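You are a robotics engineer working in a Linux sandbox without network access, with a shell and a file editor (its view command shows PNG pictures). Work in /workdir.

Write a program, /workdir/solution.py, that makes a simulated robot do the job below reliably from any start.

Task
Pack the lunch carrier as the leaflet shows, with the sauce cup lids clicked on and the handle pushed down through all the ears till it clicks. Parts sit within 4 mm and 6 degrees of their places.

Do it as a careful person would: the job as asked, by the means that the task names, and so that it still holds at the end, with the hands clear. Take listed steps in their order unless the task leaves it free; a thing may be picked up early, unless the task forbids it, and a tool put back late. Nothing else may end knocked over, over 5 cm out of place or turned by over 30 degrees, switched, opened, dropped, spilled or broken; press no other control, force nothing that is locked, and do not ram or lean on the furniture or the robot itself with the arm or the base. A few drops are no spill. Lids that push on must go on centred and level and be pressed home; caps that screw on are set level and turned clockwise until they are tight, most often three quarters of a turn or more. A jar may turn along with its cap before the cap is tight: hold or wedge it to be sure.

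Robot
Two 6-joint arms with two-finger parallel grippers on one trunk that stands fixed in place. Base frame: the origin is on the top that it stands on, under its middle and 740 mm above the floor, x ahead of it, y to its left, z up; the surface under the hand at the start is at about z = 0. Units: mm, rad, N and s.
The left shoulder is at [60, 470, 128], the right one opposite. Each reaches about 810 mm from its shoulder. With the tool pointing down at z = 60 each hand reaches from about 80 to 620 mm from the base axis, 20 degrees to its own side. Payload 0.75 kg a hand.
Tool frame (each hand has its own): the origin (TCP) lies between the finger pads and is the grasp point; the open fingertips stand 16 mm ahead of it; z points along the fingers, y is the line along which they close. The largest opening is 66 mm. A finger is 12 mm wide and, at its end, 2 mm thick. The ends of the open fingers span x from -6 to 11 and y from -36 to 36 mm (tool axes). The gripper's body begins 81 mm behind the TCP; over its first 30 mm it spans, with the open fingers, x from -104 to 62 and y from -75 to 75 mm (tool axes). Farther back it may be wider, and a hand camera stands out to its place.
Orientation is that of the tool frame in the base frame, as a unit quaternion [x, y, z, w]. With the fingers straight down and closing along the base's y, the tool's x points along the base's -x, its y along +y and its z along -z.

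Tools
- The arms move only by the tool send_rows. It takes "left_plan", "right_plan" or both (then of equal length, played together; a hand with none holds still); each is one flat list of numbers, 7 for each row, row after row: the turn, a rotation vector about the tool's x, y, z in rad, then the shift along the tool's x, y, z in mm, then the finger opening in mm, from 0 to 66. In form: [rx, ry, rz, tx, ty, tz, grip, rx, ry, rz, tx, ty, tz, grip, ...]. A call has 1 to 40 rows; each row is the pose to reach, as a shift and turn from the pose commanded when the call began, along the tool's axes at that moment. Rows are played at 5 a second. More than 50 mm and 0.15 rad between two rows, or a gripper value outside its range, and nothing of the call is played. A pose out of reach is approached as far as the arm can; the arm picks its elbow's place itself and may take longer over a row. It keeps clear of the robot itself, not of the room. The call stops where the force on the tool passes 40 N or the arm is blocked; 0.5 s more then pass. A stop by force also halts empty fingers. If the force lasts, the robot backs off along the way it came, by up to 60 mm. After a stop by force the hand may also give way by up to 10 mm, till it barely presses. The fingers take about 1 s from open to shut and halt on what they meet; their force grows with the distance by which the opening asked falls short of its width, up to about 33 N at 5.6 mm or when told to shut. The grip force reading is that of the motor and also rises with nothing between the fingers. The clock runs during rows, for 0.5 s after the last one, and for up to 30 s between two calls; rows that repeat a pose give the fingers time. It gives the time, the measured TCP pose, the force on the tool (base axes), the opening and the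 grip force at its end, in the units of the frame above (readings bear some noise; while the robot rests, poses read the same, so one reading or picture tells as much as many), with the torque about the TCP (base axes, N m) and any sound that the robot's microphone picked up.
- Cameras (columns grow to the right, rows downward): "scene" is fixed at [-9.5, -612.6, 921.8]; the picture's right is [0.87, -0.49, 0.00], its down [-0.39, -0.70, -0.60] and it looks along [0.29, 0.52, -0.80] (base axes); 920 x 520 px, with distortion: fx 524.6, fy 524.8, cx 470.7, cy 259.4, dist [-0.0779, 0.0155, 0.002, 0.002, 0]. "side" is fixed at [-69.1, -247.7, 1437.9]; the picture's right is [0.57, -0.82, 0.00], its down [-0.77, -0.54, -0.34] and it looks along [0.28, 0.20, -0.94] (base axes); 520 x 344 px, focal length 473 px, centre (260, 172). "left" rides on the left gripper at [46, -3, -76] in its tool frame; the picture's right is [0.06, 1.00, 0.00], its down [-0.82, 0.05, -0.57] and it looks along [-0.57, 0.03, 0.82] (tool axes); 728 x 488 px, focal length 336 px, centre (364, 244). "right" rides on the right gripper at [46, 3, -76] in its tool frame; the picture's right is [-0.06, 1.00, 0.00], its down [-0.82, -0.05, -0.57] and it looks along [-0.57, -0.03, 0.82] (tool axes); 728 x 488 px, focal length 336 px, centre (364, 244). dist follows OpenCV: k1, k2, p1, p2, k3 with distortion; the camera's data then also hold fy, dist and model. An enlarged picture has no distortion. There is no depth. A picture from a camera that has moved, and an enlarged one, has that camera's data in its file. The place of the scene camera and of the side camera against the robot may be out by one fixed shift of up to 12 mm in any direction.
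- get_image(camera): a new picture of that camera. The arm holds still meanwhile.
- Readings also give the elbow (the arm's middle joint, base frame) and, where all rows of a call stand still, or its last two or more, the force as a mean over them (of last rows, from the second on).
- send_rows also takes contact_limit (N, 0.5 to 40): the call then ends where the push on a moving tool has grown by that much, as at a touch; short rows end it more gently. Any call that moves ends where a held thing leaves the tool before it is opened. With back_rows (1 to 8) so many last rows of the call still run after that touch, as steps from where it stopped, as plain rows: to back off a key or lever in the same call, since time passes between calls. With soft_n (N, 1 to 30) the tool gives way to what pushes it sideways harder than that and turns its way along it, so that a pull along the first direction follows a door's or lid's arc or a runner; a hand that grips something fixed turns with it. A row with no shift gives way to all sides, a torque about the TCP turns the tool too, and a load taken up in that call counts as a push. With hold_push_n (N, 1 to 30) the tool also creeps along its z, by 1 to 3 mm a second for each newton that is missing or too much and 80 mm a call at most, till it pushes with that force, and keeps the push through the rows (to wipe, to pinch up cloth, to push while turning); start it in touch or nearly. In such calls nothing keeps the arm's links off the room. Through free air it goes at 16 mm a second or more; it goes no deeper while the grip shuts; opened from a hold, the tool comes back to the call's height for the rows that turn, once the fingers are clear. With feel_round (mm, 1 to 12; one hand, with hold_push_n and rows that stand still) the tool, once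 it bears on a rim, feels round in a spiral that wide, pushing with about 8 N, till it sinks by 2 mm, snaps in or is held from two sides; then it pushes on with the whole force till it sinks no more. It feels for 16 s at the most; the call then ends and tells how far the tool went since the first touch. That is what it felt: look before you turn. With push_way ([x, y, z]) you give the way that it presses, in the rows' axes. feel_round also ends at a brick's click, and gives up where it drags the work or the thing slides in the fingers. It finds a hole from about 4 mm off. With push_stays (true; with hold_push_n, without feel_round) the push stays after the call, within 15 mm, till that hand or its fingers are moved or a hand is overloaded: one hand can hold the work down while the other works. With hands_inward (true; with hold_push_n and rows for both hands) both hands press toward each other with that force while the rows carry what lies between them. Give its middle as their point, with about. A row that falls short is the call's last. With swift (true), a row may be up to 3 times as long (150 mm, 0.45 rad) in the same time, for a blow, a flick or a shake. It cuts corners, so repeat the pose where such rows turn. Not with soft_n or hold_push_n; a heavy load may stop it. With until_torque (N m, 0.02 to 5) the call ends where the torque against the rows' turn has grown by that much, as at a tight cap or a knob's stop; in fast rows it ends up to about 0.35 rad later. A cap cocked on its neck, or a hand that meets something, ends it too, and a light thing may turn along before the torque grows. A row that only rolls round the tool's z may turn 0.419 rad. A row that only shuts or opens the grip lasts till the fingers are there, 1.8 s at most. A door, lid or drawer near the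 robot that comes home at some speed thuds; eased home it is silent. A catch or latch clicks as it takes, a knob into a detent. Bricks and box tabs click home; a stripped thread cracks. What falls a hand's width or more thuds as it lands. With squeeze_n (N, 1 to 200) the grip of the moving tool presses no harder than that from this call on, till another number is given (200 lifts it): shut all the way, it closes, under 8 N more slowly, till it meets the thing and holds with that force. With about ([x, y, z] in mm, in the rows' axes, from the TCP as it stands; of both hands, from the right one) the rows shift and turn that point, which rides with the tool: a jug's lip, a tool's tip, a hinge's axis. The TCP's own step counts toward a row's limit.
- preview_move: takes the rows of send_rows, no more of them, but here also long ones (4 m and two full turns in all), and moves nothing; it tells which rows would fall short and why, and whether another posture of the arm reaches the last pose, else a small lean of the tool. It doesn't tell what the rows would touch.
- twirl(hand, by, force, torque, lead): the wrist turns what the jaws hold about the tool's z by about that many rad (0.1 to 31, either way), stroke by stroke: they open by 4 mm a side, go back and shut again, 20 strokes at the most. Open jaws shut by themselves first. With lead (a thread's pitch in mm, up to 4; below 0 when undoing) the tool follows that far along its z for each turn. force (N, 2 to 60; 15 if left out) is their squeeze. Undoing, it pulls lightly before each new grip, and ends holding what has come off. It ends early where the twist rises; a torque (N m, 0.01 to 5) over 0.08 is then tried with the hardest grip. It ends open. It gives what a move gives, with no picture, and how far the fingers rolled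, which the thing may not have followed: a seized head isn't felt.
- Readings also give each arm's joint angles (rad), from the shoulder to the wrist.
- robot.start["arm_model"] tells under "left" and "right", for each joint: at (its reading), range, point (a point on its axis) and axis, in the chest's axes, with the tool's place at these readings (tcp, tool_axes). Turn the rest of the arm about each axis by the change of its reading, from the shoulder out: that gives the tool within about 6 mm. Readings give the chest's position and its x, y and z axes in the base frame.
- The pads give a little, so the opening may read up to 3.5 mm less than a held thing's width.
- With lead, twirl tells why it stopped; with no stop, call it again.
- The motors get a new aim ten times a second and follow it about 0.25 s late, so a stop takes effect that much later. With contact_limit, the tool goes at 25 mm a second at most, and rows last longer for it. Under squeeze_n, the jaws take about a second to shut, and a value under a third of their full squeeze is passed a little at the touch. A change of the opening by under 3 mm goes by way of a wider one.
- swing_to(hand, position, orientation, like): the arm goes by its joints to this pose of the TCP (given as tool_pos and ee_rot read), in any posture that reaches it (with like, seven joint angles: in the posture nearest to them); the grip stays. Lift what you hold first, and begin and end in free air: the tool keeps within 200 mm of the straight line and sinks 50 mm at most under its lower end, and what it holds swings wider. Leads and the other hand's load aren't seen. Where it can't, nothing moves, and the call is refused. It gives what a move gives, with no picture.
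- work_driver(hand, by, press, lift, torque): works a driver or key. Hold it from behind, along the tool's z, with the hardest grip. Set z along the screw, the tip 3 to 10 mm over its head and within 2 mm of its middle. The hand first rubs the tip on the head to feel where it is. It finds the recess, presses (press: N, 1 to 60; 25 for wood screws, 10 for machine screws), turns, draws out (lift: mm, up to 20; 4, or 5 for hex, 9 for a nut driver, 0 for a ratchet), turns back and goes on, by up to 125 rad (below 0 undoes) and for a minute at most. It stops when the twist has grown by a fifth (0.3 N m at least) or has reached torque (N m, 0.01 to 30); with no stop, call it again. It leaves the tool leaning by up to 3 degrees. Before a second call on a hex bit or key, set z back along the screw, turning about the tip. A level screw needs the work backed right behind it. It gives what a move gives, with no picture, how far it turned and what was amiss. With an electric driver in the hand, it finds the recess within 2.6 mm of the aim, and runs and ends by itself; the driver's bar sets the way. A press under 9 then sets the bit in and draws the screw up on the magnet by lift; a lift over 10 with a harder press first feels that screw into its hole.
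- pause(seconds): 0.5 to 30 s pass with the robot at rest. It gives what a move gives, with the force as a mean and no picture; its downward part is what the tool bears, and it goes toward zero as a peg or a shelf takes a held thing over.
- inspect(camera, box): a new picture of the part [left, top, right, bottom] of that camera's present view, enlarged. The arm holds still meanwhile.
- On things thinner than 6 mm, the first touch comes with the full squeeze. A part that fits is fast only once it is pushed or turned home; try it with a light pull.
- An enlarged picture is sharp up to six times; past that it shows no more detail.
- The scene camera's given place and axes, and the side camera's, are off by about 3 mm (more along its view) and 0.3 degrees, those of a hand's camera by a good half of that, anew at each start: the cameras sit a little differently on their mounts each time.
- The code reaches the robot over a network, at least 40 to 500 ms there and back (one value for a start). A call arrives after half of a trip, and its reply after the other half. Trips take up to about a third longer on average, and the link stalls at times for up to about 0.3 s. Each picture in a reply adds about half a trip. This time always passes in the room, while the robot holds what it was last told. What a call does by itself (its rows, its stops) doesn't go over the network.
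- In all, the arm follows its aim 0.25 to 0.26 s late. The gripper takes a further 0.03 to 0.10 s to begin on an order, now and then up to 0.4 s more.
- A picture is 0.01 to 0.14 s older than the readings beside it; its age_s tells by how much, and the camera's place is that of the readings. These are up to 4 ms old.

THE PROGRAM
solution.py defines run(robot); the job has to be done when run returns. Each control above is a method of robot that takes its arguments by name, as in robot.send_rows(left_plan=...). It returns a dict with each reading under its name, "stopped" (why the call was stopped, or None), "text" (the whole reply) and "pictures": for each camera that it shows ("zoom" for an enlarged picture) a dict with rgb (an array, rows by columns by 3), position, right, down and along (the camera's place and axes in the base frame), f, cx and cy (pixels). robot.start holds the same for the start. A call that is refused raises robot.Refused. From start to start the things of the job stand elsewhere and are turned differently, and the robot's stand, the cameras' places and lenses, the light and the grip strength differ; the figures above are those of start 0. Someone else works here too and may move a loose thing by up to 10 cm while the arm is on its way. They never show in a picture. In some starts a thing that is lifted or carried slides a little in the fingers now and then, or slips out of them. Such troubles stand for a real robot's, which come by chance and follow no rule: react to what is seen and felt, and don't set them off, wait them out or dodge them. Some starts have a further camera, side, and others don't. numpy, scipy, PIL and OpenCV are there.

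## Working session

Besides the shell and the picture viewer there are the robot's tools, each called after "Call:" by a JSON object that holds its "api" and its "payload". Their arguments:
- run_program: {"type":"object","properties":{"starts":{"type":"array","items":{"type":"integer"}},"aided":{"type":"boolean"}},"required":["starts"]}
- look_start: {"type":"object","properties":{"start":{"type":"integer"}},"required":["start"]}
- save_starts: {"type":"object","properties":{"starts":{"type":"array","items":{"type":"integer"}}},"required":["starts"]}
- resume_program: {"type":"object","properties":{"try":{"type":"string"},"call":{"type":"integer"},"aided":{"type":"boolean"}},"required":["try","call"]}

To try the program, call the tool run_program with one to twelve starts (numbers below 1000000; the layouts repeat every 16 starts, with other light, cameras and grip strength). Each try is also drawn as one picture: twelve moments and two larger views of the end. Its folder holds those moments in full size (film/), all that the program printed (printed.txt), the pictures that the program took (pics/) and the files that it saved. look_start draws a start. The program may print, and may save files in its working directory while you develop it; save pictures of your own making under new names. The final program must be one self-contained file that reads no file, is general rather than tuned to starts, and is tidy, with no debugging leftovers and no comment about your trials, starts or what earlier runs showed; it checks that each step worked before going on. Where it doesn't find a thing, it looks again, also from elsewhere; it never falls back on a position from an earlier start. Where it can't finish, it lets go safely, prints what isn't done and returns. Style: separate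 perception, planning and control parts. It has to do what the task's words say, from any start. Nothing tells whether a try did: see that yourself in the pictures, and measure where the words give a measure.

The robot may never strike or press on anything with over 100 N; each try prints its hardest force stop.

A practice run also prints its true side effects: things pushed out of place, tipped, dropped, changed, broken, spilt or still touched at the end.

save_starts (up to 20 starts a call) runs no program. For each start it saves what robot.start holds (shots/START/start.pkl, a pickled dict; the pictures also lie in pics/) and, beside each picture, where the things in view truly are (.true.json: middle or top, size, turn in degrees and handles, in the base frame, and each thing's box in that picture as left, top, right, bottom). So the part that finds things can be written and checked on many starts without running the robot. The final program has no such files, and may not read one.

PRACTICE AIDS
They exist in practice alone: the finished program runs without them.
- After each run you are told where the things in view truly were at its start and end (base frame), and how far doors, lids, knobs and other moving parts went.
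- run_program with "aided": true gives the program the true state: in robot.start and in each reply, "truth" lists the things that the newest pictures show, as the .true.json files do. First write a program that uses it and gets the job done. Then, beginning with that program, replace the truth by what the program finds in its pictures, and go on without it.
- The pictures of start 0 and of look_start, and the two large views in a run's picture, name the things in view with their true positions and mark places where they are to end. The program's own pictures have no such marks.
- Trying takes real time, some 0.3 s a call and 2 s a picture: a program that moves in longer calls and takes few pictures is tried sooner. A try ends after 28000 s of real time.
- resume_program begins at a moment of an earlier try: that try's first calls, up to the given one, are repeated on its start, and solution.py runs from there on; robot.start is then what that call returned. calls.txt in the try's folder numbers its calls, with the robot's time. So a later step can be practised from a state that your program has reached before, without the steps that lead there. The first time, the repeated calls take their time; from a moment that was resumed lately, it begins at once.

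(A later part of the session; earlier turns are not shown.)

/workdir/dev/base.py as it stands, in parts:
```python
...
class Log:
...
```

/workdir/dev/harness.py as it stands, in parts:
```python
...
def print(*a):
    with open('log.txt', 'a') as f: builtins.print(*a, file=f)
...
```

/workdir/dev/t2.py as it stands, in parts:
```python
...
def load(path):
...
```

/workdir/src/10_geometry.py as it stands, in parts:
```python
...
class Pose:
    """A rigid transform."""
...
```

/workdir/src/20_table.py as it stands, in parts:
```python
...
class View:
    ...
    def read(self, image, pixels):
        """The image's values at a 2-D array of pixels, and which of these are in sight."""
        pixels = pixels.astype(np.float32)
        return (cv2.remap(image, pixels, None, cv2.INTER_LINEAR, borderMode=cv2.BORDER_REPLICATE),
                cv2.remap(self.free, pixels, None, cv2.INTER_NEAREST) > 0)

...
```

```bash
cd /workdir; cut -c1-260 runs/014_start2/log.txt | head -60
```

```text
STEP 11 carrier handle after call 314 t=0 real 0 cpu 0
   fit0 Handle v1 share 0.55 moved [-0.3  1.1  0. ] [-0.   0.   0.1] -> [ 424.1 -141.5   10. ]
   go #318 miss [0.9 1.7 1. ]
   fit1 Handle v1 share 0.97 moved [-0.2  0.1  0. ] [-0.  -0.  -0.1] -> [ 423.9 -141.4   10. ]
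   fit2 Handle v2 share 0.78 moved [-0.   0.3  0. ] [-0.  -0.  -0.1] -> [ 423.9 -141.2   10. ]
   go #321 miss [-0.3 -1.3  2.8]
   go #322 miss [ 0.7 -1.6  0.2]
   grip #323 right width 15.2 force 25.7
   go #324 miss [-1.2  1.9 -6.2] held [-251.7   73.5   61.1] yaw 124.8 tilt [-0.  -0.1] F [-3.5, -3.9, -6.4] te[191, 7, 26]/-16/0 cr[192, 8, 72]/-17/0 ye[191, 9, 118]/163/0 ca[415, -133, 176]/-72/2
   fit3 WholeHandle v3 share 0.83 moved [ 0.7 -1.3 -0.6] [1.1 0.5 0.4] -> [  2.7 -97.4 158.4]
   fit4 Tin v3 share 0.40 moved [ 0.1 -1.8  0. ] [ 0.  -0.  -1.4] -> [201.7   0.6  92. ]
   fit5 TinLid v3 share 0.83 moved [ 0.5 -0.5  0. ] [-0. -0. -0.] -> [202.3   2.2 138.3]
False True
   go #338 miss [ 0.9 -0.7  0.6] held [  1.1  -0.1 134.5] yaw -0.0 tilt [-0.  -0.1] F [3.9, 12.7, 5.0] te[191, 7, 26]/-16/0 cr[192, 8, 72]/-17/0 ye[191, 9, 118]/163/0 ca[191, 7, 249]/-17/0
   go #339 miss [0.1 0.9 0.2] held [ -0.2   2.3 120.2] yaw -0.2 tilt [ 0.  -0.4] F [2.2, 12.5, 5.8] te[191, 7, 26]/-16/0 cr[192, 8, 72]/-17/0 ye[191, 9, 118]/163/0 ca[190, 9, 235]/-17/1
   go #340 miss [-0.2  0.6  0.7] held [ -1.1   0.3 120.6] yaw 0.2 tilt [0.2 0.1] F [2.3, 13.5, 6.2] te[191, 7, 26]/-16/0 cr[192, 8, 72]/-17/0 ye[191, 9, 118]/163/0 ca[190, 8, 235]/-17/0
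   go #341 miss [0.9 0.3 1.5] held [  2.3   1.  121.4] yaw -0.1 tilt [-0.5 -0.1] F [3.9, 10.1, 5.3] te[191, 7, 26]/-16/0 cr[192, 8, 72]/-17/0 ye[191, 9, 118]/163/0 ca[192, 7, 236]/-17/1
   go #342 miss [-0.3  0.1 -1.7] held [ -0.5   0.1 118.2] yaw -0.2 tilt [ 0.1 -0. ] F [2.7, 13.5, 6.1] te[191, 7, 26]/-16/0 cr[192, 8, 72]/-17/0 ye[191, 9, 118]/163/0 ca[190, 7, 233]/-17/0
   fit6 WholeHandle v1 share 0.91 moved [ 0.  -0.2  0.2] [-0.5 -0.1  0.2] -> [  2.7 -97.6 158.6]
   go #344 miss [ 0.5 -0.2  0.8] held [ -0.6   0.8 106.8] yaw -0.5 tilt [ 0.4 -0.3] F [0.3, 1.8, 3.2] te[191, 7, 26]/-16/0 cr[192, 8, 72]/-17/0 ye[191, 9, 118]/163/0 ca[190, 8, 222]/-17/0
   fit7 WholeHandle v1 share 0.92 moved [ 0.3 -1.6 -0.9] [ 0.2  0.  -0. ] -> [  3.  -99.2 157.8]
   go #346 miss [0.  0.2 0.4] held [-0.8  0.  74.3] yaw -0.1 tilt [0.2 0.1] F [3.0, 12.0, 4.3] te[191, 7, 26]/-16/0 cr[192, 8, 72]/-17/0 ye[191, 9, 118]/163/0 ca[190, 8, 189]/-17/0
   fit8 WholeHandle v1 share 0.87 moved [ 0.2 -1.6 -0.8] [ 0.1  0.1 -0.1] -> [  3.  -99.2 157.9]
   go #348 miss [-0.1 -0.9  0.1] held [-0.2 -0.1 60.1] yaw -0.1 tilt [ 0.1 -0.2] F [3.4, 10.9, 1.7] te[191, 7, 26]/-16/0 cr[192, 8, 72]/-17/0 ye[191, 9, 118]/163/0 ca[190, 8, 175]/-17/0
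   fit9 WholeHandle v1 share 0.84 moved [ 0.4 -1.5 -0.9] [ 0.3  0.1 -0.2] -> [  3.1 -99.1 157.8]
   go #350 miss [-0.3  0.8  1.4] held [-0.   1.6 29.3] yaw 0.2 tilt [-0.1 -0.3] F [0.4, 0.0, 2.9] te[191, 7, 26]/-16/0 cr[192, 8, 72]/-17/0 ye[191, 9, 118]/163/0 ca[190, 9, 144]/-16/0
   fit10 WholeHandle v1 share 0.81 moved [ 0.3 -1.5 -0.8] [ 0.3 -0.1 -0. ] -> [  3.1 -99.  157.8]
   go #352 miss [ 0.1 -0.6  1.2] held [ 0.9  0.3 15.1] yaw -0.1 tilt [-0.2 -0.3] F [0.4, 1.0, 3.6] te[191, 7, 26]/-16/0 cr[192, 8, 72]/-17/0 ye[191, 9, 118]/163/0 ca[191, 8, 130]/-17/0
   fit11 WholeHandle v1 share 0.78 moved [ 0.1 -0.7 -0.4] [-0.  -0.1 -0.2] -> [  2.8 -98.2 158.2]
   go #354 miss [ 0.7 -0.4  2.7] held [-0.3  0.9  2.8] yaw -0.3 tilt [ 0.4 -0.3] F [-2.1, -0.8, 3.5] te[191, 7, 26]/-16/0 cr[192, 8, 72]/-17/0 ye[191, 9, 118]/163/0 ca[191, 8, 118]/-17/0
   fit12 WholeHandle v1 share 0.75 moved [-0.1 -0.8 -0.6] [-0.1 -0.2 -0.1] -> [  2.6 -98.4 158. ]
   #356 heard: snap
   go #356 miss [0.7 1.1 9.6] held [-0.9  5.9  1.7] yaw -0.2 tilt [ 0.4 -1.4] F [1.8, 2.1, 11.0] te[191, 7, 26]/-16/0 cr[192, 8, 72]/-17/0 ye[191, 9, 118]/163/0 ca[191, 8, 117]/-17/1
   fit13 WholeHandle v1 share 0.72 moved [-1.  -1.2 -1. ] [-0.1 -0.4 -0.1] -> [  1.7 -98.7 157.6]
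Traceback (most recent call last):
  File "solution.py", line 1696, in run
    step(); report(job)
    ~~~~^^
  File "solution.py", line 1392, in <lambda>
    return [("the look at the table", self.survey)] + [(part.name, lambda part=part: self.pack(part)) for part in self.scene.in_order]
                                                                                     ~~~~~~~~~^^^^^^
  File "solution.py", line 1705, in pack
    self.scene.handle.shapes = (Handle(), WholeHandle()); _pack(self, part)
                                                          ~~~~~^^^^^^^^^^^^
  File "solution.py", line 1536, in pack
    ways.get(type(part.shape), self.stack)(arm)
    ~~~~~~~~~~~~~~~~~~~~~~~~~~~~~~~~~~~~~~^^^^^
  File "solution.py", line 1616, in push_in
    raise Trouble("x")
<run_path>.Trouble: x
```

```bash
cd /workdir && for s in 2 3 4 7 8; do echo "== $s"; grep -E 'STEP|held|snap' runs/012_start$s/log.txt | sed -e 's/STEP \([0-9]*\).*/|\1/; s/ *go #[0-9]* miss//; s/ held.*//; s/.*snap/S/; s/.*press #[0-9]* \([-0-9]*\).*/p\1/' | tr '\n' ' ' | tr -s ' '; echo; done
cat > dev/sl.py <<'E'
exec(open('dev/base.py').read())
for run in sys.argv[1:]:
  for d in sorted(glob.glob('runs/%s*' % run)):
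    L = pickle.load(open(d + '/log.pkl', 'rb'))['log']; prev = {}; out = []
    for n, name, kw, r in L:
        if name != 'send_rows' or not r.get('truth'): continue
        for s in ('left', 'right'):
            if r[s + '_grip_force'] < 5: prev.pop(s, None); continue
            T = Pose(r[s + '_tool_pos'], Rotation.from_quat(r[s + '_ee_rot']).as_matrix())
            c = [t for t in r['truth'] if s not in prev or t['name'] == prev[s][0]]
            if not c: continue
            t = min(c, key=lambda t: np.linalg.norm(T.inv @ t['centre'] - (0, 0, 12)))
            now = (t['name'], T.inv @ t['centre'], t['tilt'], T.p)
            if s in prev and (np.linalg.norm(now[1] - prev[s][1]) > (2.2 if np.linalg.norm(now[3] - prev[s][3]) < 80 else 12) or abs(now[2] - prev[s][2]) > 2):
                out.append('#%d %s d=%s tilt %d->%d' % (n, t['name'], (now[1] - prev[s][1]).round(1), prev[s][2], now[2]))
            prev[s] = now
    print(d[5:], '; '.join(out))
E
python3 dev/sl.py 011 012
```

```text
== 2
|0 |1 [ 0. -0.6 2.1] |2 [ 0. -0.2 3.5] |3 [-0. -0.6 3.3] |4 S [ 0.1 -0.7 1.7] |5 S [-0.2 0.6 0.8] |6 [ 0.2 -0.9 2.2] |7 [0.4 0.3 1.6] |8 [-0.3 -0.1 -0. ] |9 [-0. -0.4 2.5] |10 
== 3
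|0 |1 [-1.1 1.3 3.2] |2 [-0.3 -0.4 3.3] |3 [-0.4 0.6 3.3] |4 [-1.4 -1.7 4. ] S p4 p-4 |5 S [ 0.5 -0.6 2.8] |6 [ 0.3 -0. 2.2] |7 [-0.1 0.1 0.8] |8 [-0.3 -0.6 -2.5] |9 [-0.2 0.2 2.8] |10 
== 4
|0 |1 [0.1 0.9 3.2] |2 [-0.3 0.7 3.4] |3 [ 0.4 -0.9 4.4] |4 S [-0.1 -0.4 2.2] |5 S [-0.2 -0.6 2. ] |6 [ 0.3 -0.7 3.3] |7 #220 stopped in row 9 (right hand): the <run_path>.Trouble: stopped in row 9 (right hand): the 
== 7
|0 |1 [-0.2 -0.4 2.7] |2 [-0.3 -0.5 3.4] |3 [-0.4 0.2 3.8] |4 S [0.3 0.1 3.1] |5 S [-0.6 0.5 1.5] |6 [-0.2 -0.3 2.8] |7 [-0.6 -0.6 -0.6] |8 [0.3 0.6 0.2] |9 [ 0.2 -0.5 3.1] |10 
== 8
|0 |1 [-0.1 -0.1 2.6] |2 [ 0.3 -0.7 3.8] |3 [ 0.2 -0.6 3.4] |4 S [ 0.1 -0.3 1.3] |5 [ 0.3 -1.1 4.7] S p4 p-4 |6 [ 0.1 -1. 2.6] |7 [0.3 1.5 4.2] |8 [0.4 0.7 3.6] |9 [ 0. -0. 3.7] |10 
011_start13 #157 sauce cup lid d=[ 0.3  0.2 -0.5] tilt 1->4; #158 sauce cup lid d=[ 0.3 -0.1 -0.7] tilt 4->8
011_start2 #178 cream tin d=[-9.8  8.3 -1.5] tilt 0->0; #203 spring roll d=[ 1.8 13.2  0. ] tilt 0->0
012_start2 #180 cream tin d=[-9.2  9.1 -0.3] tilt 0->0; #209 spring roll d=[ 0.4 13.1 -0.5] tilt 0->1; #219 spring roll d=[-1.1  0.  -1.6] tilt 2->7
012_start3 #46 teal tin d=[-0.3 12.5 -0.6] tilt 0->0; #136 sauce cup lid d=[-0.1  0.5  0.4] tilt 0->7; #137 sauce cup lid d=[ 0.1 -0.1 -0.8] tilt 7->2; #209 spring roll d=[10.3 21.7 -0. ] tilt 0->1; #241 spring roll d=[10.6 14.3 -1.4] tilt 0->0
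012_start4 #197 cream tin d=[-0.2 -0.4  2.6] tilt 1->1
012_start5 #74 sauce cup d=[ -15.8 -100.3   82.4] tilt 0->180
012_start7 #250 spring roll d=[-0.2 -0.5 -0.2] tilt 1->4
012_start8 #138 sauce cup lid d=[-0.5 -2.2 -0.4] tilt 0->0; #180 sauce cup lid d=[-0.1  1.1 -1. ] tilt 0->4; #185 sauce cup lid d=[ 0.5 -1.   0.1] tilt 4->1; #279 spring roll d=[ 0.1 -0.1 -0.3] tilt 4->8
```

```bash
cd /workdir && ls runs/012_start5/film; python3 - <<'E'
exec(open('dev/base.py').read())
L=Log('012_5')
for n,name,kw,d in L.log[-3:]:
    print(n,name,d['time'],d['left_tool_pos'],d['left_width'],d['left_grip_force'],[ (t['centre'],t['tilt'],t['foot_top_z']) for t in d['truth'] if t['name']=='sauce cup'])
print(np.array(kw['left_plan']).reshape(-1,7)[:14]); print(d['text'][:300])
E
```

```text
00_0s.png
01_14s.png
02_20s.png
03_34s.png
04_55s.png
05_61s.png
06_73s.png
07_78s.png
08_91s.png
09_102s.png
10_108s.png
11_117s.png
72 send_rows 111.4 [336.5, 242.1, 38.3] 42.8 32.6 [([353.0, 382.0, 16.0], 0, [0.0, 31.0]), ([333.0, 238.0, 16.0], 0, [0.0, 31.0])]
73 send_rows 114.0 [336.3, 242.0, 82.4] 42.8 33.1 [([353.0, 382.0, 16.0], 0, [0.0, 31.0]), ([332.0, 238.0, 60.0], 0, [44.0, 76.0])]
74 send_rows 116.8 [338.1, 239.4, 120.3] 0.0 24.2 [([353.0, 382.0, 16.0], 0, [0.0, 31.0]), ([251.0, 176.0, 16.0], 180, [0.0, 31.0])]
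[[ -0.    -0.    -0.     0.05  -0.02  -1.25   0.  ]
 [ -0.    -0.    -0.     0.23  -0.08  -5.01   0.  ]
 [ -0.    -0.    -0.     0.57  -0.2  -10.7    0.  ]
 [ -0.    -0.    -0.     0.91  -0.32 -17.4    0.  ]
 [ -0.     0.    -0.     1.3   -0.46 -24.12   0.  ]
 [ -0.     0.    -0.     1.58  -0.55 -29.8    0.  ]
 [ -0.     0.    -0.     1.82  -0.64 -33.6    0.  ]
 [ -0.     0.    -0.     1.91  -0.67 -34.94   0.  ]
 [  0.     0.01   0.01  -0.15  -2.32 -32.83   0.  ]
 [  0.     0.01   0.03  -6.04  -5.77 -32.35   0.  ]
 [  0.     0.01   0.07 -15.31 -11.09 -32.93   0.  ]
 [  0.     0.01   0.12 -27.56 -18.59 -34.18   0.  ]
 [  0.     0.01   0.17 -42.23 -28.56 -35.77   0.  ]
 [  0.     0.02   0.24 -58.55 -41.19 -37.38   0.  ]]
time: 116.8
left_tool_pos: [338.1, 239.4, 120.3]
left_ee_rot: [0.508, 0.861, 0.007, -0.024]
left_wrist_force: [3.3, -3.3, 1.3]
left_ft_torque: [-0.03, 0.11, -0.08]
left_width: 0.0
left_grip_force: 24.2
left_joint angles: [0.696, 0.099, 0.0, 1.815, -0.007, 1.279, -0.368]
left_elbow: [128.1, 412.9, 42
```

View /workdir/runs/012_start5/film.png

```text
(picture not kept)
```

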